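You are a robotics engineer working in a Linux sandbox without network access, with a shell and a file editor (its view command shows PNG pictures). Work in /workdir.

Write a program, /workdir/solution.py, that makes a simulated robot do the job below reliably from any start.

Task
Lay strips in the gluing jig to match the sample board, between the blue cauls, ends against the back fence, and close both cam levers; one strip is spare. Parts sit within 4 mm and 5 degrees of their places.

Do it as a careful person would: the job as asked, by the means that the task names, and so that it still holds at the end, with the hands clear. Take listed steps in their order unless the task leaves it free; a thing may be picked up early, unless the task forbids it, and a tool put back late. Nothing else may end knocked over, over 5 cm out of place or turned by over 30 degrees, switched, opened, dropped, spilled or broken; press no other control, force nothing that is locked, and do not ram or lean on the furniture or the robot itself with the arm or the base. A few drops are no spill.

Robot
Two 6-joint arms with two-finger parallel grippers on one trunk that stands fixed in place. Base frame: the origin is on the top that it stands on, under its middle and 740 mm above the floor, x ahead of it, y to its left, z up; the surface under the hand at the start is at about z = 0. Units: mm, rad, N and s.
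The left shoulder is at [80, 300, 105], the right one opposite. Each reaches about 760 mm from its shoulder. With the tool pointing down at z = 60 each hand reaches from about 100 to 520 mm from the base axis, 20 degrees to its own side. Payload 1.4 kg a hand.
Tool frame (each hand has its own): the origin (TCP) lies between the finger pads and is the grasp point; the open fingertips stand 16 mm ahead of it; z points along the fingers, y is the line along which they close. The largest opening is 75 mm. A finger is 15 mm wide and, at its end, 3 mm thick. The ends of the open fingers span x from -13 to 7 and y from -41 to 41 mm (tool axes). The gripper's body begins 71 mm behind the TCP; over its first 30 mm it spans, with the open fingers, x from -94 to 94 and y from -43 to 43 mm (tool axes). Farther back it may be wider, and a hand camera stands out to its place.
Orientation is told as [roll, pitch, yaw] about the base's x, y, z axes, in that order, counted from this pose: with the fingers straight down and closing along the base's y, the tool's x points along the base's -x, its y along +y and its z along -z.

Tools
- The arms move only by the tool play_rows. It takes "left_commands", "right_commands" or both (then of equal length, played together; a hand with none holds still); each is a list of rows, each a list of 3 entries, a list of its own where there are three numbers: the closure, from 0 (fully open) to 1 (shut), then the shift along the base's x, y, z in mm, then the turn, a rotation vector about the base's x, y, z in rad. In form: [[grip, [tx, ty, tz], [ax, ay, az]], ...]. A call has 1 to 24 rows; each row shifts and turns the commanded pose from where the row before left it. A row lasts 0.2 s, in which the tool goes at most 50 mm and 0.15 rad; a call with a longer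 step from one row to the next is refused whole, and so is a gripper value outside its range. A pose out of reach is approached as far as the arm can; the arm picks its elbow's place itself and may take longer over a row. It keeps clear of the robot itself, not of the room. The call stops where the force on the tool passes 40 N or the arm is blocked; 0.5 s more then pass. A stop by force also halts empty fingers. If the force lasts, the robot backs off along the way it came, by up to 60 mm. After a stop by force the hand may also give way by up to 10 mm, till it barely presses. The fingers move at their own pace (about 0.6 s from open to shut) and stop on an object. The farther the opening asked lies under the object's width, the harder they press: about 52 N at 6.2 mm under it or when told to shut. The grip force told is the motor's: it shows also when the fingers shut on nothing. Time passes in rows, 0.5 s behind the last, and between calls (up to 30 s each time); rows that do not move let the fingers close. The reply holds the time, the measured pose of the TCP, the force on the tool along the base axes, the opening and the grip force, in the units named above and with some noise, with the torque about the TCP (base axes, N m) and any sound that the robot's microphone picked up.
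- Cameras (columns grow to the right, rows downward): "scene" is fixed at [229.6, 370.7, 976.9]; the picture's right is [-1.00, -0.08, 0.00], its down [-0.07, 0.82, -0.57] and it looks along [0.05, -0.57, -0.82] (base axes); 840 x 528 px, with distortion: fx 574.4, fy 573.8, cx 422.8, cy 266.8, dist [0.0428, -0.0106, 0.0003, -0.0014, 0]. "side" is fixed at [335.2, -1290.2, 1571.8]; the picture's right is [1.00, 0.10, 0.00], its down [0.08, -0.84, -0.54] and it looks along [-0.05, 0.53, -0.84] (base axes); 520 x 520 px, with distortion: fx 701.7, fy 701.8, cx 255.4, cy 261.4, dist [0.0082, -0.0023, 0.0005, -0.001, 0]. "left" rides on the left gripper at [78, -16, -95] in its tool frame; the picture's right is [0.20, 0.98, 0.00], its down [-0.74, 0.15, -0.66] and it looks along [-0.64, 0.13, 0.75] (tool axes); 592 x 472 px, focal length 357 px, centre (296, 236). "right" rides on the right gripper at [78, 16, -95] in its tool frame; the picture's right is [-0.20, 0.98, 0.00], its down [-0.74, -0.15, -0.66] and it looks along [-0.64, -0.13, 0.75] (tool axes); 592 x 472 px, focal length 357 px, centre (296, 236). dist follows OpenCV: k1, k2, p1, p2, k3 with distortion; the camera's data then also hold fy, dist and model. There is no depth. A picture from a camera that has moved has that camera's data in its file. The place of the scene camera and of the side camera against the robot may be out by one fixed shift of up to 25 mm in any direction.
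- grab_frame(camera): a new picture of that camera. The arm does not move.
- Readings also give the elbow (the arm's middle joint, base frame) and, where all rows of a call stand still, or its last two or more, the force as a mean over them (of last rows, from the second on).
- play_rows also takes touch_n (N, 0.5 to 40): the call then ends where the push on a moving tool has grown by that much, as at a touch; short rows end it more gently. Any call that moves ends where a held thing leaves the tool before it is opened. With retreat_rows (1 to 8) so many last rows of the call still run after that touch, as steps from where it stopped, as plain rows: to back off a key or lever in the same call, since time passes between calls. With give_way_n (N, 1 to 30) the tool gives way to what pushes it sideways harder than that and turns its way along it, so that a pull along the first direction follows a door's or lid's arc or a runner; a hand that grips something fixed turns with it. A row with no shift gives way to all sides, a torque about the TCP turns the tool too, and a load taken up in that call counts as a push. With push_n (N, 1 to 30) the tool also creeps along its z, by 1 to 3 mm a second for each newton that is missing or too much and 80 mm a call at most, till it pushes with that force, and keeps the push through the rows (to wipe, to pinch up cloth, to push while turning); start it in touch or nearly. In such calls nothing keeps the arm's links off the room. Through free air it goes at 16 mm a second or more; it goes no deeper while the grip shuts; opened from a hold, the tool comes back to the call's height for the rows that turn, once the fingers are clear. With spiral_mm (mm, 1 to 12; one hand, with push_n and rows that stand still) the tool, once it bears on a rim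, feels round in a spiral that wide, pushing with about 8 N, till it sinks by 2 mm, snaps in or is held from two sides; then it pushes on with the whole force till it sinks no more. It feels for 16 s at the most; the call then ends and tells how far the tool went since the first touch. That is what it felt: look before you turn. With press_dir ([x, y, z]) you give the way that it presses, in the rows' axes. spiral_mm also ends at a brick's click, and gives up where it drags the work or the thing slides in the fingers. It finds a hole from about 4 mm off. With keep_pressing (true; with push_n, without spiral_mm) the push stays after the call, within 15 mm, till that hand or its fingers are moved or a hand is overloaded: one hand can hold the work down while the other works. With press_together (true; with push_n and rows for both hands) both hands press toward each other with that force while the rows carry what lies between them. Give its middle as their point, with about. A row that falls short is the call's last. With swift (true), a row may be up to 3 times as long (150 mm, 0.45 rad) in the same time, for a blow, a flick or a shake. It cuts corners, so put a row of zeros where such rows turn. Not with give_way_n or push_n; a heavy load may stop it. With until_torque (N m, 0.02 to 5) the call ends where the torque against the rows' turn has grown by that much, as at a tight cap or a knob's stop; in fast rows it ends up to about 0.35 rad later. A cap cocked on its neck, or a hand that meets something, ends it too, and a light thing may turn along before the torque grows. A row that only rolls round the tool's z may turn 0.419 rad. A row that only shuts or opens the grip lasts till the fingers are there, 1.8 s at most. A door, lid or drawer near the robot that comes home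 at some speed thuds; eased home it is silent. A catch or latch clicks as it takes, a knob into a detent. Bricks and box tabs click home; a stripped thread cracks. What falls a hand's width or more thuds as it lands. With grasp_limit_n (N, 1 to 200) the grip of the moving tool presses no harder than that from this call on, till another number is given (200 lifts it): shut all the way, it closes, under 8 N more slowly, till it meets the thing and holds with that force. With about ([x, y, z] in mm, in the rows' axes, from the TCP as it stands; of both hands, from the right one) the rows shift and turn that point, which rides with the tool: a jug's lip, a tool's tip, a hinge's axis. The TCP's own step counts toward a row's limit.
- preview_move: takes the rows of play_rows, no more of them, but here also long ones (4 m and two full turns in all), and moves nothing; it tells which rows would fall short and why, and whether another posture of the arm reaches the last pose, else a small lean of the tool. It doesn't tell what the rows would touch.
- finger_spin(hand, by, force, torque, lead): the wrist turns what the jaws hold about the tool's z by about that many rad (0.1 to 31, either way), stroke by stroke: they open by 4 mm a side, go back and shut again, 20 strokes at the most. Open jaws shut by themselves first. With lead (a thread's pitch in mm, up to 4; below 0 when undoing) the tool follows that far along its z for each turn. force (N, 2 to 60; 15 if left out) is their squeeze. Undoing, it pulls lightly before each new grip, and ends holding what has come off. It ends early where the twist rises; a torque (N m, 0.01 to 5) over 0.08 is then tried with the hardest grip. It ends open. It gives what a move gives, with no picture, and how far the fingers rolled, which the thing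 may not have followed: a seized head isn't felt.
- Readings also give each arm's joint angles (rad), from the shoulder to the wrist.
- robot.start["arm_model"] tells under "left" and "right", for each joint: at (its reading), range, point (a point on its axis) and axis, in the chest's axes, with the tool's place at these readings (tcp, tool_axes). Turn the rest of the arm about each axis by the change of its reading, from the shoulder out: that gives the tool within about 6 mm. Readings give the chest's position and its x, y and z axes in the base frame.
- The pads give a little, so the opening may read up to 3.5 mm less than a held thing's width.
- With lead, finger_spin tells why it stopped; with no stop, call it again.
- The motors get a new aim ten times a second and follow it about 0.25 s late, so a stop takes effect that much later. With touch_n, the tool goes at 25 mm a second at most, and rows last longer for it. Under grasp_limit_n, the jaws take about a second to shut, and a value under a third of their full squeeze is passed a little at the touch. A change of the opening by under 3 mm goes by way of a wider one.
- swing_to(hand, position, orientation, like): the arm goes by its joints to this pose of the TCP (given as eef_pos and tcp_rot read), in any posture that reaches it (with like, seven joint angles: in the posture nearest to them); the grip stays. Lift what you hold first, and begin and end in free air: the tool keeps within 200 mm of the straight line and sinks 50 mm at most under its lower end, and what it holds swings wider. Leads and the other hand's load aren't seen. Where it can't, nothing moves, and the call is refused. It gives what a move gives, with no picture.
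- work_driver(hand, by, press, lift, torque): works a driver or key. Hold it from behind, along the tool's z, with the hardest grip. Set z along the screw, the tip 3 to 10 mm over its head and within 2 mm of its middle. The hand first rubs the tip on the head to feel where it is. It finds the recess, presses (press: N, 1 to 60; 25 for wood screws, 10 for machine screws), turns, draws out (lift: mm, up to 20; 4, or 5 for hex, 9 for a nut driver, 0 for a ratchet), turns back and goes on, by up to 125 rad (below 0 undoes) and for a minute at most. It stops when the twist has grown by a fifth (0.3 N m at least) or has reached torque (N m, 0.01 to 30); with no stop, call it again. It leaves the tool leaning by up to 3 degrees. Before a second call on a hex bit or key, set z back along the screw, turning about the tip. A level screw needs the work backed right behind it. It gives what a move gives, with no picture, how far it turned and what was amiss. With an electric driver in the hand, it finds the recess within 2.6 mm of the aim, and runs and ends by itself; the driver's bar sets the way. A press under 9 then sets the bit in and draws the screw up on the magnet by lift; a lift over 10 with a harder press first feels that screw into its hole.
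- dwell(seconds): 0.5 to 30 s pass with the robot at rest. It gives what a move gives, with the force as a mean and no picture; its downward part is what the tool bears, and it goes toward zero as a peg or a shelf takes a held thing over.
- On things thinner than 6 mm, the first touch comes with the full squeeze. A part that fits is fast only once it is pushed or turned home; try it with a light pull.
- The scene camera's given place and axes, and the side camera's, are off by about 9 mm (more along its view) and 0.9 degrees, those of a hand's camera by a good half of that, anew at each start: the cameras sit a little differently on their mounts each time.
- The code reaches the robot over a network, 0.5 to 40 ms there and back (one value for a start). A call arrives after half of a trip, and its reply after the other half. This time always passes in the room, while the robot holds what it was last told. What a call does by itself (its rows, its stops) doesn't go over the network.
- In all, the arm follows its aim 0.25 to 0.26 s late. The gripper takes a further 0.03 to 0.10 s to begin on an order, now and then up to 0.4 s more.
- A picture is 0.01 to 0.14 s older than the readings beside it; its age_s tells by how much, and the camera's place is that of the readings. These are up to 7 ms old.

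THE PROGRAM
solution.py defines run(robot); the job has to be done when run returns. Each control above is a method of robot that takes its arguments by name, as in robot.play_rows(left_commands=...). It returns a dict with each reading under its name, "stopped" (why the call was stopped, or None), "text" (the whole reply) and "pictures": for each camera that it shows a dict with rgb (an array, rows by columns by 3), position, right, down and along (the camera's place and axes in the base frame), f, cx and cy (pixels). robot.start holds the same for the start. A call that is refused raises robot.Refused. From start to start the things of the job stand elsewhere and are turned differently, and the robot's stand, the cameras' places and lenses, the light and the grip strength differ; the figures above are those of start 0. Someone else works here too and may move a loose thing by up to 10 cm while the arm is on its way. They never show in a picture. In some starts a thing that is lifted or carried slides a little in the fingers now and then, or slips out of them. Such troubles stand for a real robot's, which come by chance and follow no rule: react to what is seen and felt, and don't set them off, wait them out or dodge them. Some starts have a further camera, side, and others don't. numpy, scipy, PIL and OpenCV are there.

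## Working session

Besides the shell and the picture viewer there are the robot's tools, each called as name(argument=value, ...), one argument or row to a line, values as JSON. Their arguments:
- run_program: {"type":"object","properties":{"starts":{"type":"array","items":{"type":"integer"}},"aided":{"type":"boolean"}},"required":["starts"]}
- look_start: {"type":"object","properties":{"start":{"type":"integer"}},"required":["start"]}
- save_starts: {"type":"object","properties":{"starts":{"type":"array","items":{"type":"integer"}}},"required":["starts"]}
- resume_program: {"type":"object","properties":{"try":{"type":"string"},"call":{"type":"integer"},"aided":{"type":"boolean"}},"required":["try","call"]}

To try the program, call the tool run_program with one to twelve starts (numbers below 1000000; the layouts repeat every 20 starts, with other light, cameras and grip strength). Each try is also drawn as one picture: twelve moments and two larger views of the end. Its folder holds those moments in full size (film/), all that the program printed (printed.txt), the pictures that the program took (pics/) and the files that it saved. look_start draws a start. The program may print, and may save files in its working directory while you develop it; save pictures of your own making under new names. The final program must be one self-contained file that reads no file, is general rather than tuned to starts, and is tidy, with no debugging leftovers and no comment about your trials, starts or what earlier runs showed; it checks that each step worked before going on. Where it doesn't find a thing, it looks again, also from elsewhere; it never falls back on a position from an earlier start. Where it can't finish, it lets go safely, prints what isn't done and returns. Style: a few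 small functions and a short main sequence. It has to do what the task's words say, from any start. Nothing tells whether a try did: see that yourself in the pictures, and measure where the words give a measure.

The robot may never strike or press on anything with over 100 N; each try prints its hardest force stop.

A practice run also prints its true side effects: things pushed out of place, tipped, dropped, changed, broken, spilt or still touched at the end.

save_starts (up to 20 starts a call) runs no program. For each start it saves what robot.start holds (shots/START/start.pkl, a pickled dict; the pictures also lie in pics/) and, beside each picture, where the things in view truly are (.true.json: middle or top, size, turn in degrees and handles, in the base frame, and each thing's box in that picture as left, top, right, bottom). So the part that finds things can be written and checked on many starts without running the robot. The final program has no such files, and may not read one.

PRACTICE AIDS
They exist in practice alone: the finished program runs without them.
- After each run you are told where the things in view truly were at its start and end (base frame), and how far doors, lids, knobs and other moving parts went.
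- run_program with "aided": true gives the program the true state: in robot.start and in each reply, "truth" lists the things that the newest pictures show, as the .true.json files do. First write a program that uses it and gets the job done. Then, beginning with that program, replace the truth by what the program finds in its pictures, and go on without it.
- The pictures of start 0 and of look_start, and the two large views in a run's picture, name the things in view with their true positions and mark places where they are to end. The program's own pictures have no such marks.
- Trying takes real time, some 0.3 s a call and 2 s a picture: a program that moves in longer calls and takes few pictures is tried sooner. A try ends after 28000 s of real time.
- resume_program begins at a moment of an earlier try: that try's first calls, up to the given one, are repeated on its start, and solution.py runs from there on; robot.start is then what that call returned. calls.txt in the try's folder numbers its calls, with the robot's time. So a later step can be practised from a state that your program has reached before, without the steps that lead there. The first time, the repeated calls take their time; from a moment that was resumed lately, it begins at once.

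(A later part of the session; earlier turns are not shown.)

```bash
cd /workdir/dev && wc -l see.py models.py arm.py bench.py skills.py harness.py drops.py build.py && cat see.py
```

```text
  346 see.py
  358 models.py
  200 arm.py
  197 bench.py
  533 skills.py
  107 harness.py
   28 drops.py
    7 build.py
 1776 total
import re
from collections import Counter
from functools import cache
from itertools import product

import cv2
import numpy as np
from scipy.spatial import ConvexHull
from scipy.spatial.transform import Rotation

DEG = np.pi / 180

# Colour classes. Each look of a class (lit, shaded, glaring) is a mean and a spread of
# (log R/G, log G/B, log brightness), counted from the colour of the table.
TABLE, PLATE, PALE, BROWN, RED, BLUE, DARK = range(7)
LOOKS = [
    (TABLE, (0, 0, 0), (.04, .055, .25)), (TABLE, (0, .08, -.8), (.055, .1, .45)),
    (PLATE, (.08, -.06, .7), (.035, .045, .3)), (PLATE, (.11, -.02, .1), (.035, .06, .3)),
    (PALE, (.16, .11, .7), (.05, .08, .27)), (PALE, (.24, .26, .15), (.055, .13, .38)),
    (BROWN, (.48, .38, -.15), (.08, .14, .3)), (BROWN, (.48, .62, -1), (.11, .2, .38)),
    (BROWN, (.28, .03, .2), (.08, .08, .3)),
    (RED, (1, .5, -.7), (.14, .28, .5)), (RED, (.6, 0, .1), (.2, .1, .3)),
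    (BLUE, (-.7, -.55, -.4), (.33, .13, .55)), (BLUE, (-.18, -.35, .4), (.14, .1, .3)),
    (DARK, (.08, -.1, -1), (.08, .11, .45)),
]


def turn(vector):
    return cv2.Rodrigues(np.asarray(vector, float))[0]


def turn_of(matrix):
    return Rotation.from_matrix(matrix[:3, :3]).as_rotvec()


def frame(place, axes=np.eye(3)):
    pose = np.eye(4)
    pose[:3, :3], pose[:3, 3] = axes, place
    return pose


def flat(x, y, yaw=0.0, z=0.0):
    return frame([x, y, z], turn([0, 0, yaw]))


def twist(six):
    return frame(six[:3], turn(six[3:]))


def twists(sixes):
    poses = np.tile(np.eye(4), (len(sixes), 1, 1))
    poses[:, :3, :3], poses[:, :3, 3] = Rotation.from_rotvec(sixes[:, 3:]).as_matrix(), sixes[:, :3]
    return poses


def carry(pose, points):
    return np.asarray(points) @ pose[:3, :3].T + pose[:3, 3]


def heading(pose):
    return np.arctan2(pose[1, 0], pose[0, 0])


inv = np.linalg.inv
norm = np.linalg.norm


class Shape:
    """A convex solid: its face planes and closely spaced points on its edges."""

    def __init__(self, colour, corners):
        self.colour, self.corners = colour, np.array(corners, float)
        hull = ConvexHull(self.corners)
        self.planes = np.unique(hull.equations.round(5), axis=0)
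        edges = []
        for i, others in enumerate(hull.neighbors):
            for k, j in enumerate(others):
                one, two = hull.equations[i, :3], hull.equations[j, :3]
                if i < j and one @ two < .9999:
                    a, b = self.corners[np.delete(hull.simplices[i], k)]
                    n = int(norm(b - a) / 1.5) + 1
                    at = a + np.outer((np.arange(n) + .5) / n, b - a)
                    rest = np.r_[(b - a) / norm(b - a), one, two, norm(b - a) / n]
                    edges.append(np.c_[at, np.tile(rest, (n, 1))])
        self.edges = np.vstack(edges)


def box(colour, xs, ys, zs):
    return Shape(colour, [(x, y, z) for x in xs for y in ys for z in zs])


def drum(colour, x, y, radius, zs):
    return Shape(colour, [(x + radius * np.cos(a), y + radius * np.sin(a), z)
                          for a in np.arange(24) * 15 * DEG for z in zs])


class Body:
    """A rigid thing, placed against its parent, with the covariance of that place."""

    def __init__(self, name, shapes, pose, parent=None):
        self.name, self.shapes, self.pose, self.parent = name, shapes, pose, parent
        self.doubt = np.zeros((6, 6))

    def loosen(self, mm=(0, 0, 0), degrees=(0, 0, 0)):
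        self.doubt = self.doubt + np.diag(np.r_[mm, np.multiply(degrees, DEG)] ** 2)
        return self

    def world(self):
        return self.pose if self.parent is None else self.parent.world() @ self.pose

    def frozen(self):
        return Body(self.name, self.shapes, self.world())

    def rides_on(self, other):
        return self is other or (self.parent is not None and self.parent.rides_on(other))


class Solids:
    """Bodies frozen where they are now, to measure distances to."""

    def __init__(self, bodies):
        planes = [shape.planes @ inv(body.world()) for body in bodies for shape in body.shapes]
        self.planes, self.starts = np.vstack(planes), np.cumsum([0, *map(len, planes[:-1])])

    def clearance(self, points):
        return np.maximum.reduceat(self.planes[:, :3] @ points.T + self.planes[:, 3:], self.starts).min()


class View:
    """One picture, freed of distortion, with the body that stands for its camera."""

    def __init__(self, picture, camera):
        rgb, self.f, self.camera = picture["rgb"], picture["f"], camera
        self.centre = np.array([picture["cx"], picture["cy"]]) - .5
        if "dist" in picture:
            ideal = np.array([[self.f, 0, self.centre[0]], [0, self.f, self.centre[1]], [0, 0, 1]])
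            real = ideal.copy()
            real[1, 1] = picture["fy"]
            rgb = cv2.undistort(rgb, real, np.array(picture["dist"], float), None, ideal)
        self.rgb = cv2.GaussianBlur(rgb.astype(np.float32), (0, 0), .6)
        self.size = np.array(rgb.shape[1::-1])
        r, g, b = cv2.split(np.log(self.rgb + 12))
        self.raw_tone = cv2.merge([r - g, g - b, (r + g + b) / 3])

    def project(self, points):
        """Pixels of points in the base frame; far outside the picture if behind the camera."""
        seen = carry(inv(self.camera.world()), points)
        depth = seen[..., 2:]
        return np.where(depth > 5, self.f * seen[..., :2] / np.maximum(depth, 5) + self.centre, -1e4)

    def inside(self, pixels, border=4):
        return np.all((pixels > border) & (pixels < self.size - 1 - border), axis=-1)

    def rays(self, pixels):
        return np.c_[(pixels - self.centre) / self.f, np.ones(len(pixels))] @ self.camera.world()[:3, :3].T

    def cast(self, pixels, bodies):
        """What each pixel shows: its depth, the body's index (-1 for the table) and the colour."""
        eye, rays = self.camera.world()[:3, 3], self.rays(pixels)
        depth = -eye[2] / np.minimum(rays[:, 2], -1e-3)
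        owner, colour = np.full(len(rays), -1), np.full(len(rays), TABLE)
        for index, body in enumerate(bodies):
            pose = body.world()
            for shape in body.shapes:
                corners = self.project(carry(pose, shape.corners))
                near = np.arange(len(rays))
                if corners.max() < -9e3:
                    continue
                if corners.min() > -9e3:
                    near = near[np.all((pixels >= corners.min(0)) & (pixels <= corners.max(0)), 1)]
                slope = rays[near] @ pose[:3, :3] @ shape.planes[:, :3].T + 1e-12
                meet = -(shape.planes @ inv(pose) @ np.r_[eye, 1]) / slope
                enter = np.where(slope < 0, meet, 0).max(1)
                hit = (enter > 0) & (enter < np.where(slope > 0, meet, 1e9).min(1)) & (enter < depth[near])
                depth[near[hit]], owner[near[hit]], colour[near[hit]] = enter[hit], index, shape.colour
        return depth, owner, colour

    def classify(self, bodies):
        """Balance the picture on table and jig plate, and give each pixel its class odds."""
        pixels = np.mgrid[4:self.size[0] - 4:8, 4:self.size[1] - 4:8].reshape(2, -1).T
        depth, _, colour = self.cast(pixels, bodies)
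        ground = self.camera.world()[:3, 3] + self.rays(pixels) * depth[:, None]
        tone = self.raw_tone[pixels[:, 1], pixels[:, 0]]
        usable = (abs(ground[:, 0] - 350) < 300) & (abs(ground[:, 1]) < 750)
        table = usable & (colour == TABLE) & (abs(tone[:, 0] + .04) < .14) & (abs(tone[:, 1] - .08) < .2)
        table &= (tone[:, 2] > 3.8) & (tone[:, 2] < 5.3)
        plate = (colour == PLATE) & (abs(tone[:, 0]) < .2) & (abs(tone[:, 1]) < .2) & (tone[:, 2] > 4.6)
        votes = np.r_[tone[table], tone[plate] - LOOKS[2][1], np.tile([-.04, .09, 4.55], (20, 1))]
        self.tone = self.raw_tone - np.median(votes, 0).astype(np.float32)
        odds = np.zeros((DARK + 1, *self.tone.shape[:2]), np.float32)
        for colour, mean, spread in LOOKS:
            off = cv2.transform(self.tone, np.c_[np.diag(1 / np.array(spread)), -np.divide(mean, spread)])
            np.maximum(odds[colour], (1 + cv2.transform(off * off, np.full((1, 3), 1 / 8))) ** -5, out=odds[colour])
        self.odds = odds / (odds.sum(0) + .004)

    def tone_at(self, points):
        """The middle tone of the picture at these points of the base frame."""
        pixels = self.project(points)
        x, y = pixels[self.inside(pixels)].round().astype(int).T
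        return np.median(self.tone[y, x], 0) if len(x) else np.zeros(3)

    def odds_at(self, colours, pixels, odds=None):
        x, y = (np.clip(pixels[..., i] + .5, 0, self.size[i] - 1).astype(int) for i in (0, 1))
        return (self.odds if odds is None else odds)[colours, y, x]


class Outline:
    """The edge points of the bodies that a view should show, and the colours on their two sides."""

    def __init__(self, view, bodies, spacing=5.0):
        eye, rows = view.camera.world()[:3, 3], []
        for index, body in enumerate(bodies):
            pose = body.world()
            edges = np.vstack([shape.edges for shape in body.shapes])
            sight = carry(inv(pose), eye) - edges[:, :3]
            one, two = (np.sum(edges[:, k:k + 3] * sight, 1) > 0 for k in (6, 9))
            sharp = np.sum(edges[:, 6:9] * edges[:, 9:12], 1) < .5
            edges = edges[(one != two) | (one & two & sharp)]
            points = carry(pose, edges[:, :3])
            pixels = view.project(points)
            step = view.project(points + edges[:, 3:6] @ pose[:3, :3].T * edges[:, 12:]) - pixels
            length = norm(step, axis=1) * view.inside(pixels)
            keep = np.diff(np.cumsum(np.minimum(length, spacing)) // spacing, prepend=0) > 0
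            rows.append(np.c_[points, pixels, step[:, ::-1] * [-1, 1] / (length[:, None] + 1e-9),
                              np.full(len(points), index)][keep])
        rows = np.vstack(rows)
        depth = carry(inv(view.camera.world()), rows[:, :3])[:, 2]
        sides = [view.cast(rows[:, 3:5] + k * rows[:, 5:7], bodies) for k in (-2, 2)]
        shown = view.cast(rows[:, 3:5], bodies)[0] > depth - 1.5
        shown &= (sides[0][1] == rows[:, 7]) | (sides[1][1] == rows[:, 7])
        shown &= (sides[0][2] != DARK) | (sides[1][2] != DARK)
        rows = rows[shown]
        self.points, self.pixels, self.normals = rows[:, :3], rows[:, 3:5], rows[:, 5:7]
        self.owner = rows[:, 7].astype(int)
        self.colours = [side[2][shown] for side in sides]
        self.view, self.bodies, self.found = view, bodies, np.zeros(len(rows))

    def support(self, *bodies, where=True):
        """How many edge points of these bodies are in view, and the share of them that a fit found."""
        found = self.found[np.isin(self.owner, [self.bodies.index(body) for body in bodies]) & where]
        return len(found), found.sum() / max(len(found), 1)

    def merit(self, body):
        count, share = self.support(body)
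        return count * (share - .5)

    def motion(self, mover):
        """How the pixels move with a small twist of the mover: points by 2 by 6."""
        sign = np.array([body.rides_on(mover) for body in self.bodies])[self.owner] * 1.0
        sign -= self.view.camera.rides_on(mover)
        pose, camera = mover.world(), self.view.camera.world()
        axes = pose[:3, :3].T
        spin = np.cross(axes, (self.points - pose[:3, 3])[:, None])
        moves = np.concatenate([np.broadcast_to(axes, spin.shape), spin], 1) @ camera[:3, :3]
        seen = carry(inv(camera), self.points)[:, None]
        shift = (moves[..., :2] - seen[..., :2] / seen[..., 2:] * moves[..., 2:]) * self.view.f / seen[..., 2:]
        return shift.transpose(0, 2, 1) * sign[:, None, None]

    def edges_near(self, reach):
        """Offsets along each normal, and how well an edge of the expected colours shows there."""
        offsets = np.arange(-reach - 1, reach + 1.1, .5)
        line = self.pixels[:, None] + offsets[:, None] * self.normals[:, None]
        along = self.normals[:, None, ::-1] * [1.3, -1.3]
        profile = sum(cv2.remap(self.view.rgb, (line + k * along).astype(np.float32), None, cv2.INTER_LINEAR,
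                                borderMode=cv2.BORDER_REPLICATE) for k in (-1, 0, 1)) / 3
        step = profile[:, 3:] - profile[:, :-3]
        grey = step.mean(2, keepdims=True)
        size = np.sqrt(grey[..., 0] ** 2 + 3 * np.sum((step - grey) ** 2, 2))
        before, size, after = size[:, :-2], size[:, 1:-1], size[:, 2:]
        peak = (size > before) & (size >= after)
        offsets = offsets[2:-3] + .25 + peak * .25 * (after - before) / np.maximum(2 * size - before - after, 1e-6)
        level = profile[:, 2:-3].mean(2) + 25
        merit = peak * np.clip((size / level - .035) / .12, 0, 1)
        line = self.pixels[:, None] + offsets[..., None] * self.normals[:, None]
        for k, colours in zip((-2.5, 2.5), self.colours):
            merit = merit * (.25 + .75 * np.sqrt(self.view.odds_at(colours[:, None], line + k * self.normals[:, None])))
        return offsets, merit


def climb(merit, start):
    """The best of ever closer random tries; merit(tries, stage) is weighed against a unit normal about zero."""
    rng = np.random.default_rng(0)
    mean, spread, best = start, 1.4 * np.eye(len(start)), start
    for stage, count in enumerate((1500, 500, 400, 300, 300)):
        tries = np.r_[[best], mean + rng.normal(size=(count, len(start))) @ spread.T]
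        elite = tries[np.argsort(.5 * np.sum(tries ** 2, 1) - merit(tries, stage))[:25]]
        best, mean = elite[0], (elite[0] + elite.mean(0)) / 2
        spread = np.linalg.cholesky(np.cov(elite.T) * 1.5 + 1e-4 * np.eye(len(start)))
    return best


def match_colours(outline, motion, start):
    """The step of one mover that best lays the outline's colours on the picture's."""
    use = np.flatnonzero((outline.colours[0] != outline.colours[1]) & (np.abs(motion).sum((1, 2)) > 0))
    use = use[::len(use) // 400 + 1]

    def merit(tries, stage):
        at = outline.pixels[use] + np.einsum("nik,tk->tni", motion[use], tries - start, optimize=True)
        one, two = (outline.view.odds_at(colours[use], at + way * max(6 - stage, 2.5) * outline.normals[use])
                    for way, colours in zip((-1, 1), outline.colours))
        return (one + two + 2 * one * two).sum(1) * 20 / max(len(use), 60)

    return climb(merit, start) if len(use) > 7 else start


def fit(view, bodies, movers):
    """Move the movers, within their doubt, till the bodies' edges lie on the picture's; give the outline."""
    roots = []
    for mover in movers:
        size, axes = np.linalg.eigh(mover.doubt)
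        roots.append(axes[:, size > 1e-9] * np.sqrt(size[size > 1e-9]))
    spans = np.split(np.arange(sum(root.shape[1] for root in roots)), np.cumsum([r.shape[1] for r in roots])[:-1])
    starts, state = [mover.pose for mover in movers], np.zeros(spans[-1][-1] + 1)

    def settle():
        for mover, start, root, span in zip(movers, starts, roots, spans):
            mover.pose = start @ twist(root @ state[span])
        return Outline(view, bodies)

    outline = settle()
    for mover, root, span in zip(movers, roots, spans):
        motion = outline.motion(mover) @ root
        if np.abs(motion).max(initial=0) > 3:
            state[span] = match_colours(outline, motion, state[span])
            outline = settle()
    for widths in ((4, 3, 3, 2), (2, 2, 1.5, 1), (1, 1, .8)):
        outline = settle()
        if len(outline.owner) < 5:
            return outline
        slope = np.hstack([np.einsum("ni,nik->nk", outline.normals, outline.motion(mover) @ root)
                           for mover, root in zip(movers, roots)])
        offsets, merit = outline.edges_near(3 * widths[0])
        base = state.copy()
        for width in widths:
            miss = offsets - (slope @ (state - base))[:, None]
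            weight = merit * np.exp(-.5 * (miss / width) ** 2)
            total = weight.sum(1)
            outline.found = total / (total + .1)
            miss = (weight * miss).sum(1) / (total + 1e-9)
            weighted = slope.T * outline.found / (2 + width ** 2)
            firmness = weighted @ slope + np.eye(len(state))
            state += np.linalg.solve(firmness, weighted @ miss - state)
    for mover, start, root, span in zip(movers, starts, roots, spans):
        mover.pose = start @ twist(root @ state[span])
        mover.doubt = root @ inv(firmness)[np.ix_(span, span)] @ root.T
    return outline
```

```bash
cd /workdir/dev && cat models.py
```

```text
# ---------------------------------------------------------------- the things

LENGTH = 200
KINDS = {  # colour, width, height
    "caul": (BLUE, 20, 40), "maple": (PALE, 16, 22), "padauk": (RED, 16, 22),
    "narrow walnut": (BROWN, 16, 22), "wide walnut": (BROWN, 30, 22), "cherry": (BROWN, 34, 22),
}
STRIPE_TONES = {  # in the sample, counted from maple
    "maple": (0, 0, 0), "padauk": (.77, .5, -1.15), "cherry": (.4, .44, -.69),
    "wide walnut": (.3, .36, -1.13), "narrow walnut": (.3, .36, -1.13),
}
BOARD = 190
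AXIS = np.outer(np.linspace(-90, 90, 37), [1, 0, 0])
# The jig's frame has its origin under the near cam's pivot, x toward the back fence, y toward the side fence.
BED, BACK_FENCE, SIDE_FENCE = 12, 152, 276
LEVER_OPEN, LEVER_SHUT, LEVER_LENGTH = -80 * DEG, -180 * DEG, 63.2


class Part(Body):
    """A strip or caul; its frame has x along it, z through its upper face and the origin in its middle."""

    def __init__(self, name, pose, on_side=False, askew=False):
        super().__init__(name, [], pose)
        self.on_side, self.askew, self.measured, self.seated = on_side, askew, False, False
        self.nudges = self.relays = 0
        self.rename(name)

    def rename(self, name):
        self.name, (self.colour, *sizes) = name, KINDS[name]
        self.width, self.height = sizes[::-1] if self.on_side else sizes
        self.shapes = [box(self.colour, *[(-size / 2, size / 2) for size in (LENGTH, self.width, self.height)])]

    def turn_frame(self, vector):
        """Turn the frame by a quarter or half turn; the part itself stays as it is."""
        axes = turn(vector)
        self.pose = self.pose @ frame([0, 0, 0], axes)
        self.doubt = np.kron(np.eye(2), axes.T) @ self.doubt @ np.kron(np.eye(2), axes)
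        self.on_side ^= bool(abs(axes[2, 2]) < .5)
        self.rename(self.name)

    def face_up(self):
        self.turn_frame([-np.round(np.arctan2(*self.pose[2, 1:3]) / (90 * DEG)) * 90 * DEG, 0, 0])

    def lay_level(self, level):
        world = self.world()
        self.pose, self.parent = flat(*world[:2, 3], heading(world), level + self.height / 2), None
        self.doubt, self.askew = np.zeros((6, 6)), False
        self.loosen((3, 2, 0), (0, 0, 1))

    def unsettle(self, mm):
        """Allow for the part to be off by about so much in the ways that it is free to move."""
        return self.loosen((1.5 * mm, mm, .4 * mm * self.askew), (mm * self.askew, .2 * mm * self.askew, .4 * mm))


def make_jig(pose):
    """The jig and its two cam levers."""
    jig = Body("jig", [box(PLATE, (-64, 176), (-64, 300), (0, BED)),
                       box(PALE, (-64, 176), (SIDE_FENCE, 300), (BED, 40)),
                       box(PALE, (BACK_FENCE, 176), (41, SIDE_FENCE), (BED, 26))], pose)
    lever = [drum(PALE, -1.1, -16.9, 28, (15, 35)), box(PALE, (-12, 73.7), (-8.4, 8.4), (37.4, 45)),
             drum(RED, LEVER_LENGTH, 0, 8.9, (45, 80))]
    return [jig] + [Body("lever", lever, flat(x, 0, LEVER_OPEN), jig) for x in (0, 110)]


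def make_sample(jig):
    """The sample board, x up its slope and z out of its face, and its stand behind the back fence."""
    stand = Body("stand", [box(PALE, (-89, 65), (-80, 80), (0, 30)), box(PALE, (-89, -54), (-80, 80), (30, 51)),
                           box(PALE, (30, 62), (-65, 65), (30, 150))], flat(365, 161), jig)
    board = [box(BROWN, (-100, 100), (-BOARD / 2, BOARD / 2), (-11, 11))]
    return [stand, Body("sample", board, frame([0, 0, 125], turn([0, -65 * DEG, 0])), stand)]


def make_fingers(tool, opening):
    tip = [(7.6, -.7, 11), (7.6, 2.2, 11), (-4, -.7, 11), (-4, 2, 11)]
    knee = [(7.3, -.3, -11.4), (7.3, 5.7, -11.4), (-23, -.3, -11.4)]
    root = [(8.3, 4.6, -56.4), (8.3, 23.2, -56.4), (-65.8, 3.2, -56.4),
            (8.3, 4.6, -80), (8.3, 22.3, -80), (-75.8, 3.2, -80)]
    return Body("fingers", [Shape(DARK, np.add(corners, [0, opening / 2, 0]) * [1, side, 1])
                            for side in (-1, 1) for corners in (tip + knee, knee + root)], np.eye(4), tool)


# ---------------------------------------------------------------- finding things in a picture

CELL = 4
FLOOR = np.mgrid[-100:800:CELL, -900:900:CELL].transpose(1, 2, 0).astype(float)


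def floor_map(view, image, z):
    """A picture's values as they lie on the level z, in the cells of FLOOR."""
    pixels = view.project(np.dstack([FLOOR, np.full(FLOOR.shape[:2], z)])).astype(np.float32)
    return cv2.remap(image, pixels, None, cv2.INTER_LINEAR)


def patch(length, width, yaw):
    """A filter that averages a floor map over a turned rectangle."""
    reach = int(np.hypot(length, width) / 2 / CELL) + 1
    x, y = np.mgrid[-reach:reach + 1, -reach:reach + 1] * CELL
    along, across = x * np.cos(yaw) + y * np.sin(yaw), y * np.cos(yaw) - x * np.sin(yaw)
    return (np.clip((length / 2 - abs(along)) / CELL + .5, 0, 1)
            * np.clip((width / 2 - abs(across)) / CELL + .5, 0, 1)).astype(np.float32)


def ringed(length, width, ends, sides, yaw):
    """Filters for the mean over a rectangle, over the bands at its ends and over those at its sides."""
    size = len(patch(length + 2 * ends, width + 2 * sides, yaw))
    core, longer, wider = (np.pad(p, (size - len(p)) // 2) for p in (
        patch(length, width, yaw), patch(length + 2 * ends, width, yaw), patch(length, width + 2 * sides, yaw)))
    return [p / p.sum() for p in (core, longer - core, wider - core)]


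def peaks(scores, yaws, least, count, apart):
    """The best places (x, y, yaw) in a stack of floor maps, one map for each yaw."""
    best, yaw = np.max(scores, 0), np.array(yaws)[np.argmax(scores, 0)]
    found = []
    while len(found) < count and best.max() > least:
        at = np.unravel_index(best.argmax(), best.shape)
        found.append((best[at], *FLOOR[at], yaw[at]))
        local = (FLOOR - FLOOR[at]) @ turn([0, 0, yaw[at]])[:2, :2]
        best[np.all(abs(local) < apart, axis=2)] = -1
    return found


def find_jig(view):
    """The jig and its levers, if the picture shows them."""
    plate = floor_map(view, view.odds[PLATE] + view.odds[PALE], BED)
    table = floor_map(view, view.odds[TABLE], 0)
    yaws, scores = np.arange(-30, 31, 10) * DEG, []
    for yaw in yaws:
        core, ends, sides = ringed(240, 364, 28, 28, yaw)
        scores.append(cv2.filter2D(plate - table, -1, core) + cv2.filter2D(table, -1, (ends + sides) / 2))
    best, least = None, .5
    for _, x, y, yaw in peaks(scores, yaws, .5, 3, (50, 50)):
        bodies = make_jig(flat(x, y, yaw) @ flat(-56, -118))
        for mm, degrees in ((20, 6), (5, 1.5)):
            bodies[0].loosen((mm, mm, mm / 3), (degrees / 10, degrees / 10, degrees))
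            count, share = fit(view, bodies, bodies[:1]).support(*bodies)
        if count > 100 and share > least:
            best, least = bodies, share
    return best


def read_sample(view, board):
    """The kinds of strip across the sample board, and by how much the next best reading is worse."""
    tones = np.array([view.tone_at(carry(board.world(), [(x, y, 11) for x in range(-60, 90, 5)]))
                      for y in np.arange(BOARD / 2 - .5, -BOARD / 2, -1)])
    tones -= np.median(tones[tones[:, 2] >= np.percentile(tones[:, 2], 80)], 0)
    readings = {0: [(0, [])]}
    for start in range(BOARD):
        for name, tone in STRIPE_TONES.items() if start in readings else ():
            end = start + KINDS[name][1]
            off = (tones[start + 4:end - 4] - tone) / (.09, .3, .35)
            misfit = np.minimum(np.sum(off ** 2, 1), 9).mean() * (end - start) + 16 if end <= BOARD else np.inf
            longer = [(cost + misfit, names + [name]) for cost, names in readings[start]]
            readings[end] = sorted(readings.get(end, []) + longer)[:2]
    (best, names), (second, _) = readings[BOARD]
    return (second - best) * (best < 3.5 * BOARD), names


def cover(view, bodies, part, colours):
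    """The mean odds of some colours where the picture should show a part, and the share of it in view."""
    points = carry(part.world(), np.mgrid[-.47:.47:40j, -.25:.25:2j, -.25:.25:2j].reshape(3, -1).T
                   * [LENGTH, part.width, part.height])
    pixels = view.project(points)
    pixels = pixels[view.inside(pixels)]
    pixels = pixels[view.cast(pixels, bodies)[1] == bodies.index(part)]
    return sum(view.odds_at(colour, pixels).sum() for colour in colours) / max(len(pixels), 1), len(pixels) / len(points)


def looks_real(view, outline, part):
    """Whether a fitted part shows its own colour, sharp edges and an end."""
    filled, shown = cover(view, outline.bodies, part, [part.colour])
    local = carry(inv(part.world()), outline.points)
    ends = [outline.support(part, where=way * local[:, 0] > LENGTH / 2 - 1) for way in (-1, 1)]
    end = max(share if count > 1 else 0 for count, share in ends)
    part.dbg = (outline.support(part)[1], filled, shown, end)
    return shown > .3 and filled > .4 and outline.support(part)[1] > .55 and end > .3


def stands_free(view, bodies, part):
    """Whether the table shows beside a part, as it doesn't beside a piece of the room."""
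    beside = []
    for way in (-1, 1):
        pixels = view.project(carry(part.world(), [(x, way * (part.width / 2 + d), -part.height / 2)
                                                   for x in range(-90, 91, 10) for d in (4, 8, 14, 22, 30)]))
        pixels = pixels[view.inside(pixels)]
        pixels = pixels[view.cast(pixels, bodies)[2] == TABLE]
        beside.append(view.odds_at(TABLE, pixels).mean() if len(pixels) > 5 else 1)
    return min(beside) > .12


def explained(view, bodies, part):
    """How many more pixels have the expected colour with a part among the bodies than without it."""
    corners = view.project(carry(part.world(), part.shapes[0].corners))
    low, high = np.clip([corners.min(0), corners.max(0)], 0, view.size - 1).astype(int)
    pixels = np.mgrid[low[0]:high[0]:2, low[1]:high[1]:2].reshape(2, -1).T
    without, with_it = (view.odds_at(view.cast(pixels, bodies + more)[2], pixels).sum() for more in ([], [part]))
    return with_it - without


def backdrop(view, bodies):
    """Maps of the depth, the body and the colour that every third pixel should show."""
    pixels = np.mgrid[1:view.size[1]:3, 1:view.size[0]:3][::-1].transpose(1, 2, 0)
    return [values.reshape(pixels.shape[:2]) for values in view.cast(pixels.reshape(-1, 2), bodies)]


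def coverage(view, bodies, colour):
    """A function that tells, for many poses of a part, how much of its colour it covers that the bodies leave open."""
    depth, _, colours = backdrop(view, bodies)
    odds = view.odds[:, 1::3, 1::3]
    gain = odds[colour] - np.take_along_axis(odds, colours[None], 0)[0]
    grids = [np.mgrid[-.5:.5:2j, -.25:.25:2j, -.25:.25:2j], np.mgrid[-.48:.48:25j, -.5:.5:2j, -.33:.33:3j],
             np.mgrid[-.48:.48:25j, -.33:.33:3j, -.5:.5:2j]]
    points = np.vstack([grid.reshape(3, -1).T for grid in grids])

    def covered(part, poses):
        size, poses = np.array([LENGTH, part.width, part.height]), inv(view.camera.world()) @ poses
        patches = np.sign(points) * (abs(points) > .49) * size.prod() / size / [4, 75, 75]
        axes = poses[:, :3, :3].transpose(0, 2, 1)
        seen = points * size @ axes + poses[:, None, :3, 3]
        far = np.maximum(seen[..., 2], 20)
        pixels = view.f * seen[..., :2] / far[..., None] + view.centre
        x, y = (np.clip(pixels[..., i] / 3, 0, gain.shape[1 - i] - 1).astype(int) for i in (0, 1))
        area = np.maximum(-np.sum(patches @ axes * seen, 2), 0) * 170 ** 2 / far ** 3
        return np.sum(area * gain[y, x] * view.inside(pixels) * (far < depth[y, x] + 4), 1) / 40

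    return covered


def relocate(view, bodies, part):
    """Look for a part farther afield than a fit does, and move it if its edges show better there."""
    spread = np.array((35, 0, 5, 0, 8 * DEG, 0) if part.parent else (35, 12, 0, 0, 0, 4 * DEG))
    covered = coverage(view, [body for body in bodies if body is not part], part.colour)
    step = spread * climb(lambda tries, _: covered(part, part.world() @ twists(tries * spread)), np.zeros(6))
    if norm(step * [1, 1, 1, 20, 100, 100]) < 5:
        return False
    old = fit(view, bodies, [part]).merit(part), part.pose, part.doubt
    part.pose, part.doubt = part.pose @ twist(step), np.diag((spread / 4) ** 2)
    if fit(view, bodies, [part]).merit(part) > old[0] + 3:
        return True
    _, part.pose, part.doubt = old
    return False


def identify(view, bodies, part):
    """Make a brown strip the kind whose width and tone fit the picture best."""
    if part.colour != BROWN or part.measured:
        return
    others, rivals = [body for body in around(bodies, part.pose) if body is not part], []
    redness = np.clip(view.tone_at(carry(part.pose, AXIS + [0, 0, 11])) @ (10.7, -1.6, 1.7) - 4.45, -1, 1)
    for name, favour in (("narrow walnut", 1), ("wide walnut", 1), ("cherry", 1 + .3 * redness)):
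        rival = Part(name, part.pose).loosen((4, 5, 0), (0, 0, 1.5))
        fit(view, others + [rival], [rival])
        rivals.append((favour * explained(view, others, rival), name, rival.pose))
    _, name, pose = max(rivals)
    if name != part.name:
        part.pose = pose
        part.rename(name)


def guess_places(view, bodies, names, levels):
    """Where the picture shows a strip's length of colour that the bodies don't explain, the likeliest first."""
    _, owner, colours = backdrop(view, bodies)
    fixtures = [index for index, body in enumerate(bodies) if body.name in ("stand", "sample", "fingers")]
    yaws, guesses = np.arange(0, 180, 5) * DEG, []
    for name, level in product(names, levels):
        colour, width, height = KINDS[name]
        known = cv2.dilate(((colours == colour) | np.isin(owner, fixtures)).astype(np.uint8), np.ones((2, 2)))
        odds = view.odds[colour] * (1 - cv2.resize(known, tuple(view.size)))
        maps = [floor_map(view, odds, level + z) for z in (2, height / 2, height - 2)]
        solid = (np.min(maps, 0) + np.mean(maps, 0)) / 2
        if cv2.blur(solid, (3, 3)).max() > .5:
            filters = [ringed(LENGTH, width, 14, 8, yaw) for yaw in yaws]
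            scores = [cv2.filter2D(solid, -1, core - .6 * ends - .6 * sides) for core, ends, sides in filters]
            guesses += [(score, name, flat(x, y, yaw, level + height / 2))
                        for score, x, y, yaw in peaks(scores, yaws, .2, 7, (150, 14))]
    return [guess[1:] for guess in sorted(guesses, key=lambda guess: -guess[0])]


def around(bodies, pose):
    return [body for body in bodies if not isinstance(body, Part) or norm(body.world()[:3, 3] - pose[:3, 3]) < 230]


def find_parts(view, bodies):
    """The parts that a picture shows standing on the table, besides the known bodies."""
    found = []
    for name, pose in guess_places(view, bodies, ("caul", "maple", "padauk", "narrow walnut", "wide walnut"), [0]):
        part, near = Part(name, pose).loosen((12, 4, 0), (0, 0, 2)), around(bodies + found, pose)
        if Solids(near).clearance(carry(pose, AXIS * .8 - [0, 0, 4])) > 4 \
                and looks_real(view, fit(view, near + [part], [part]), part):
            identify(view, near, part)
            found.append(part)
    return [part for part in found if stands_free(view, bodies + found, part)]


def terrain(bodies):
    """How high the bodies stand over each square millimetre of FLOOR."""
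    heights = np.zeros(np.multiply(FLOOR.shape[:2], CELL), np.float32)
    solids = [carry(body.world(), shape.corners) for body in bodies for shape in body.shapes]
    for corners in sorted(solids, key=lambda corners: corners[:, 2].max()):
        outline = cv2.convexHull((corners[:, :2] - FLOOR[0, 0])[:, ::-1].round().astype(np.int32))
        cv2.fillConvexPoly(heights, outline, corners[:, 2].max())
    return cv2.erode(heights, np.ones((5, 5)))


def resting(part, heights, places):
    """The poses in which a part lies on the heights, one for each row of x, y, yaw and roll."""
    along, slopes = np.linspace(-99, 99, 19), np.linspace(-.4, .4, 41)
    section = np.mgrid[0:1, -.5:.5:3j, -.5:.5:3j].reshape(3, -1).T * [0, part.width, part.height]
    axes = Rotation.from_euler("ZX", places[:, 2:]).as_matrix().transpose(0, 2, 1)
    points = (np.outer(along, [1, 0, 0])[:, None] + section) @ axes[:, None]
    x, y = (np.clip(points[..., i] + places[:, i, None, None] - FLOOR[0, 0, i], 0, heights.shape[i] - 1).astype(int)
            for i in (0, 1))
    needed = (heights[x, y] - points[..., 2]).max(2)
    levels = (needed[:, None] - np.outer(slopes, along)).max(2)
    spins = Rotation.from_euler("ZYX", np.c_[places[:, 2], -np.arctan(slopes[levels.argmin(1)]), places[:, 3]])
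    return twists(np.c_[places[:, :2], levels.min(1), spins.as_rotvec()])


def find_stray(views, bodies, name, guesses):
    """A part near one of the guesses, lying on whatever and however, and in how many of the views it shows so."""
    heights, rivals = terrain(bodies), []
    covers = [coverage(view, bodies + [view.fingers], KINDS[name][0]) for view in views]
    for roll, play in ((0, 0), (90, 0), (45, 15), (-45, 15)):
        part, spread = Part(name, np.eye(4)), np.array([16, 8, 3 * DEG, play * DEG])

        def poses(guess, tries):
            places = carry(guess, tries[:, :3] * spread[:3] * [1, 1, 0])[:, :2]
            return resting(part, heights, np.c_[places, tries[:, 2:] * spread[2:] + [heading(guess), roll * DEG]])

        def merit(poses):
            return sum(covered(part, poses) for covered in covers)

        tried = np.vstack([poses(guess, climb(lambda tries, _: merit(poses(guess, tries)), np.zeros(4))[None])
                           for guess in guesses])
        part.pose = tried[merit(tried).argmax()]
        part.face_up()
        part.askew = part.pose[2, 2] < .9995
        near = around(bodies, part.pose)
        outlines = [fit(view, near + [view.fingers, part], [part.unsettle(1.5)]) for view in views]
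        seen = sum(looks_real(view, outline, part) for view, outline in zip(views, outlines))
        part.dbg = (roll, merit(tried).max(), sum(outline.merit(part) for outline in outlines), seen)
        rivals.append((merit(tried).max() + sum(outline.merit(part) for outline in outlines) - 2 * play, seen, part))
    find_stray.rivals = rivals
    return max(rivals, key=lambda rival: rival[0])[:0:-1]


def read_lever(view, bodies, lever):
    """Turn a lever to the angle at which the picture shows it; true if it does."""
    best, most = lever.pose, 5
    for angle in np.linspace(LEVER_OPEN, LEVER_SHUT, 6):
        lever.pose, lever.doubt = flat(*lever.pose[:2, 3], angle), np.zeros((6, 6))
        merit = fit(view, bodies, [lever.loosen(degrees=(0, 0, 7))]).merit(lever)
        if merit > most:
            best, most = lever.pose, merit
    lever.pose = best
    return most > 5
```

```bash
cd /workdir/dev && cat arm.py
```

```text
# ---------------------------------------------------------------- the arms

JOINTS = [0, 1, 3, 4, 5, 6]
LEADS = np.array([[-.3, -.95, -.8, -.65, -.45, -.65], [.3, .85, .5, .5, .45, .65]]) * DEG  # against joint friction
SLACK = np.array([.08, .08, .08, .15, .15, .3]) * DEG  # joint errors too small to correct
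DOWN = frame([0, 0, 0], np.diag([-1., 1, -1]))
LOCAL_ERROR = np.r_[[1.] * 3, [.3 * DEG] * 3]  # what joint offsets and a shift don't explain
FINGERTIP = 13.5
SHORTFALL = r"short by (\d+\.?\d*) mm and (\d+\.?\d*) rad"


class Setback(Exception):
    """A step didn't work out."""


def hand_pose(place, yaw=0.0, lean=0.0, roll=0.0):
    """The tool pointing down, then leaning forward and rolled to the left, seen along its heading."""
    return frame(place, turn([0, 0, yaw]) @ turn([roll, 0, 0]) @ turn([0, -lean, 0])) @ DOWN


def shifted(pose, x=0, y=0, z=0):
    return frame([x, y, z]) @ pose


def between(one, two):
    """The twist that takes one pose to another."""
    step = inv(one) @ two
    return np.r_[step[:3, 3], turn_of(step)]


class Arm:
    """One arm, with a running estimate of how its true pose differs from its readings."""

    def __init__(self, robot, side):
        model = robot.start["arm_model"][side]
        chest = frame(robot.start["chest position"], np.transpose(robot.start["chest axes"]))
        self.robot, self.side, self.reply = robot, side, robot.start
        self.zero, self.limits, points, axes = (np.array(model[key])[JOINTS] for key in ("at", "range", "point", "axis"))
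        self.points, self.axes = carry(chest, points), axes @ chest[:3, :3].T / norm(axes, axis=1)[:, None]
        self.tip = chest @ frame(model["tcp"], Rotation.from_matrix(np.transpose(model["tool_axes"])).as_matrix())
        self.base = self.points[0] * [1, 1, 0]
        s = 1 if side == "right" else -1
        mount = [[-.203 * s, .979, 0], [-.738, -.153 * s, -.657], [-.643, -.133 * s, .754]]
        self.tool = Body("tool", [], np.eye(4))
        self.camera = Body("camera", [], frame([77.5, 16.4 * s, -95], Rotation.from_matrix(np.transpose(mount)).as_matrix()),
                           self.tool).loosen((4, 4, 4), (.5, .5, .5))
        self.error = np.zeros(15)  # joint offsets, a shift, and a local twist of the tool
        self.doubt = np.diag(np.r_[np.array([1, 1, 1, 2, 2, 2]) * DEG, 15, 15, 15, LOCAL_ERROR] ** 2)
        self.aim, self.opening, self.held = self.joints(), 75, None
        self.tucked = self.solve(hand_pose(self.base + [250, 0, 165], 0, 10 * DEG))[0]
        self.seen_at = self.tucked
        slope = self.slope(self.solve(hand_pose(self.base + [300, 0, 100]))[0])[:3]
        gain = self.doubt @ slope.T @ inv(slope @ self.doubt @ slope.T + 36 * np.eye(3))
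        self.doubt -= gain @ slope @ self.doubt
        self.tool.pose = self.pose()

    def read(self, name):
        return np.array(self.reply[f"{self.side}_{name}"])

    def joints(self):
        return self.read("joint angles")[JOINTS]

    def chain(self, joints):
        """The tool's pose at these joint angles, and each joint's axis and a point on it."""
        pose, lines = np.eye(4), []
        for axis, point, angle in zip(self.axes, self.points, joints - self.zero):
            lines.append((pose[:3, :3] @ axis, carry(pose, point)))
            axes = turn(axis * angle)
            pose = pose @ frame(point - axes @ point, axes)
        return pose @ self.tip, np.array(lines)

    def pose(self, joints=None, error=None):
        """Where the tool truly is at these readings."""
        joints, error = self.joints() if joints is None else joints, self.error if error is None else error
        return frame(error[6:9]) @ self.chain(joints + error[:6])[0] @ twist(error[9:])

    def slope(self, joints):
        """How the tool's pose changes with each of the errors."""
        pose = self.pose(joints)
        return np.array([between(pose, self.pose(joints, self.error + step)) for step in 1e-4 * np.eye(15)]).T / 1e-4

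    def solve(self, pose):
        """The readings that bring the tool nearest to a pose, and whether they reach it."""
        goal = frame(-self.error[6:9]) @ pose @ inv(twist(self.error[9:]))
        x, y = goal[:2, 3] - self.base[:2]
        joints = np.array([np.arctan2(y, x) * self.axes[0, 2], .3, 1.3, 1.3, np.pi / 2, 0])
        low, high = (self.limits + [2.5 * DEG, -2.5 * DEG]).T
        low[2] = 26 * DEG
        for _ in range(30):
            now, lines = self.chain(joints + self.error[:6])
            miss = np.r_[goal[:3, 3] - now[:3, 3], 150 * turn_of(goal @ inv(now))]
            slope = np.c_[np.cross(lines[:, 0], now[:3, 3] - lines[:, 1]), 150 * lines[:, 0]]
            pull = slope @ miss
            slope[((joints <= low) & (pull < 0)) | ((joints >= high) & (pull > 0))] = 0
            step = np.linalg.solve(slope @ slope.T + (50 + 20 * norm(miss)) * np.eye(6), slope @ miss)
            joints = np.clip(joints + step / max(1, 2 * abs(step).max()), low, high)
            if abs(step).max() < 2e-4:
                break
        return joints, norm(miss) < 1

    def expect(self):
        """Let what is known of the local error fade with the way gone since the last picture."""
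        keep = np.r_[np.ones(9), np.full(6, np.exp(-norm(self.joints() - self.seen_at) / .8))]
        self.error, self.seen_at = self.error * keep, self.joints()
        self.doubt = self.doubt * np.outer(keep, keep) + np.diag((1 - keep ** 2) * np.r_[np.zeros(9), LOCAL_ERROR] ** 2)
        self.doubt[9:, 9:] += np.diag(LOCAL_ERROR ** 2) / 10
        self.place_tool()

    def place_tool(self):
        """Put the tool's body where the readings say, with the doubt that goes with them."""
        slope = self.slope(self.joints())
        self.tool.pose, self.tool.doubt = self.pose(), slope @ self.doubt @ slope.T

    def learn(self):
        """Take over what a picture has told of the tool's body."""
        slope = self.slope(self.joints())
        before = slope @ self.doubt @ slope.T
        gain = self.doubt @ slope.T @ inv(before)
        for _ in range(2):
            self.error = self.error + gain @ between(self.pose(), self.tool.pose)
        self.doubt = self.doubt - gain @ (before - self.tool.doubt) @ gain.T

    def sync(self):
        """Make the present pose the commanded one."""
        self.aim = self.joints()
        try:
            self.reply = self.robot.swing_to(hand=self.side, position=list(self.read("eef_pos")),
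                                             orientation=list(self.read("tcp_rot")))
        except self.robot.Refused:
            pass
        self.tool.pose = self.pose()

    def play(self, aims, **options):
        """Send the joint aims, one for each row."""
        poses = [self.chain(aim)[0] for aim in [self.aim, *aims]]
        rows = []
        for one, two in zip(poses, poses[1:]):
            shift, spin = two[:3, 3] - one[:3, 3], turn_of(two @ inv(one))
            count = int(max(norm(shift) / 49, norm(spin) / .148)) + 1
            rows += [[1 - self.opening / 75, list(shift / count), list(spin / count)]] * count
        self.aim = aims[-1]
        for i in range(0, len(rows), 24):
            try:
                self.reply = self.robot.play_rows(**{f"{self.side}_commands": rows[i:i + 24]}, **options)
            except self.robot.Refused as refusal:
                self.sync()
                raise Setback(f"the {self.side} arm: {refusal}")
            short = [float(mm) + 30 * float(rad) for mm, rad in re.findall(SHORTFALL, self.reply["text"])]
            trouble = self.reply["stopped"] or (max(short, default=0) > 4 and "a pose is out of reach")
            if trouble or (short and len(rows) <= 24):
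                self.sync()
            if trouble:
                raise Setback(f"the {self.side} arm: {trouble}")
        self.tool.pose = self.pose()

    def follow(self, path, step=35):
        """Go through joint readings, at most so many mm a row, leading each joint by its friction."""
        path = np.array([self.joints(), *path])
        path = np.vstack([np.linspace(a, b, 6, endpoint=False) for a, b in zip(path, path[1:])] + [path[-1]])
        places, change = np.array([self.chain(joints)[0][:3, 3] for joints in path]), np.diff(path, axis=0)
        elbow_pace = .07 * np.maximum(path[1:, 2] - 10 * DEG, 8 * DEG)  # a nearly straight elbow strays if hurried
        legs = np.max([norm(np.diff(places, axis=0), axis=1) / step, norm(change, axis=1) * 240 / step,
                       abs(change[:, 2]) / elbow_pace], 0)
        count = int(legs.sum() * 1.2) + 1
        share = np.arange(1, count + 1) / count
        times = (share - np.sin(2 * np.pi * share) / 30) * legs.sum()
        goals = np.array([np.interp(times, np.r_[0, legs.cumsum()], joint) for joint in path.T]).T
        lead, start, aims = np.clip(self.aim - path[0], *(2.2 * LEADS)), path[0], []
        for goal in goals:
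            lead = np.where(goal > start + SLACK, np.maximum(lead, LEADS[1]), lead)
            lead = np.where(goal < start - SLACK, np.minimum(lead, LEADS[0]), lead)
            start = np.where(abs(goal - start) > SLACK, goal, start)
            aims.append(np.clip(start + lead, *self.limits.T))
        self.play(aims + aims[-1:] * (3 if path[-1, 2] < 45 * DEG else 1))

    def move(self, pose, within=None, step=20):
        """Go straight to a pose, and correct till the tool is within so many mm of it."""
        start = self.pose()
        change = between(start, pose)
        count = int(norm(change[:3]) / 20) + 1
        path = [self.solve(start @ twist(change * k / count))[0] for k in range(1, count + 1)]
        self.follow(path, step)
        for _ in range(4 if within else 0):
            if norm(between(self.pose(), self.pose(path[-1])) * [1, 1, 1, 50, 50, 50]) > within:
                self.follow(path[-1:], step)

    def shove(self, shift):
        """Move the aim on by a shift, so that the soft arm presses that way; give how far the tool went."""
        start = self.pose()
        change = self.solve(frame(shift) @ start)[0] - self.solve(start)[0]
        self.play([np.clip(self.aim + change * share, *self.limits.T) for share in (.33, .67, 1, 1)])
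        return (self.pose()[:3, 3] - start[:3, 3]) @ shift / norm(shift)

    def grip(self, opening, **options):
        """Set the fingers and give the width that they come to."""
        self.opening = float(np.clip(opening, 0, 75))
        self.play([self.aim] * 4, **options)
        return float(self.read("width"))
```

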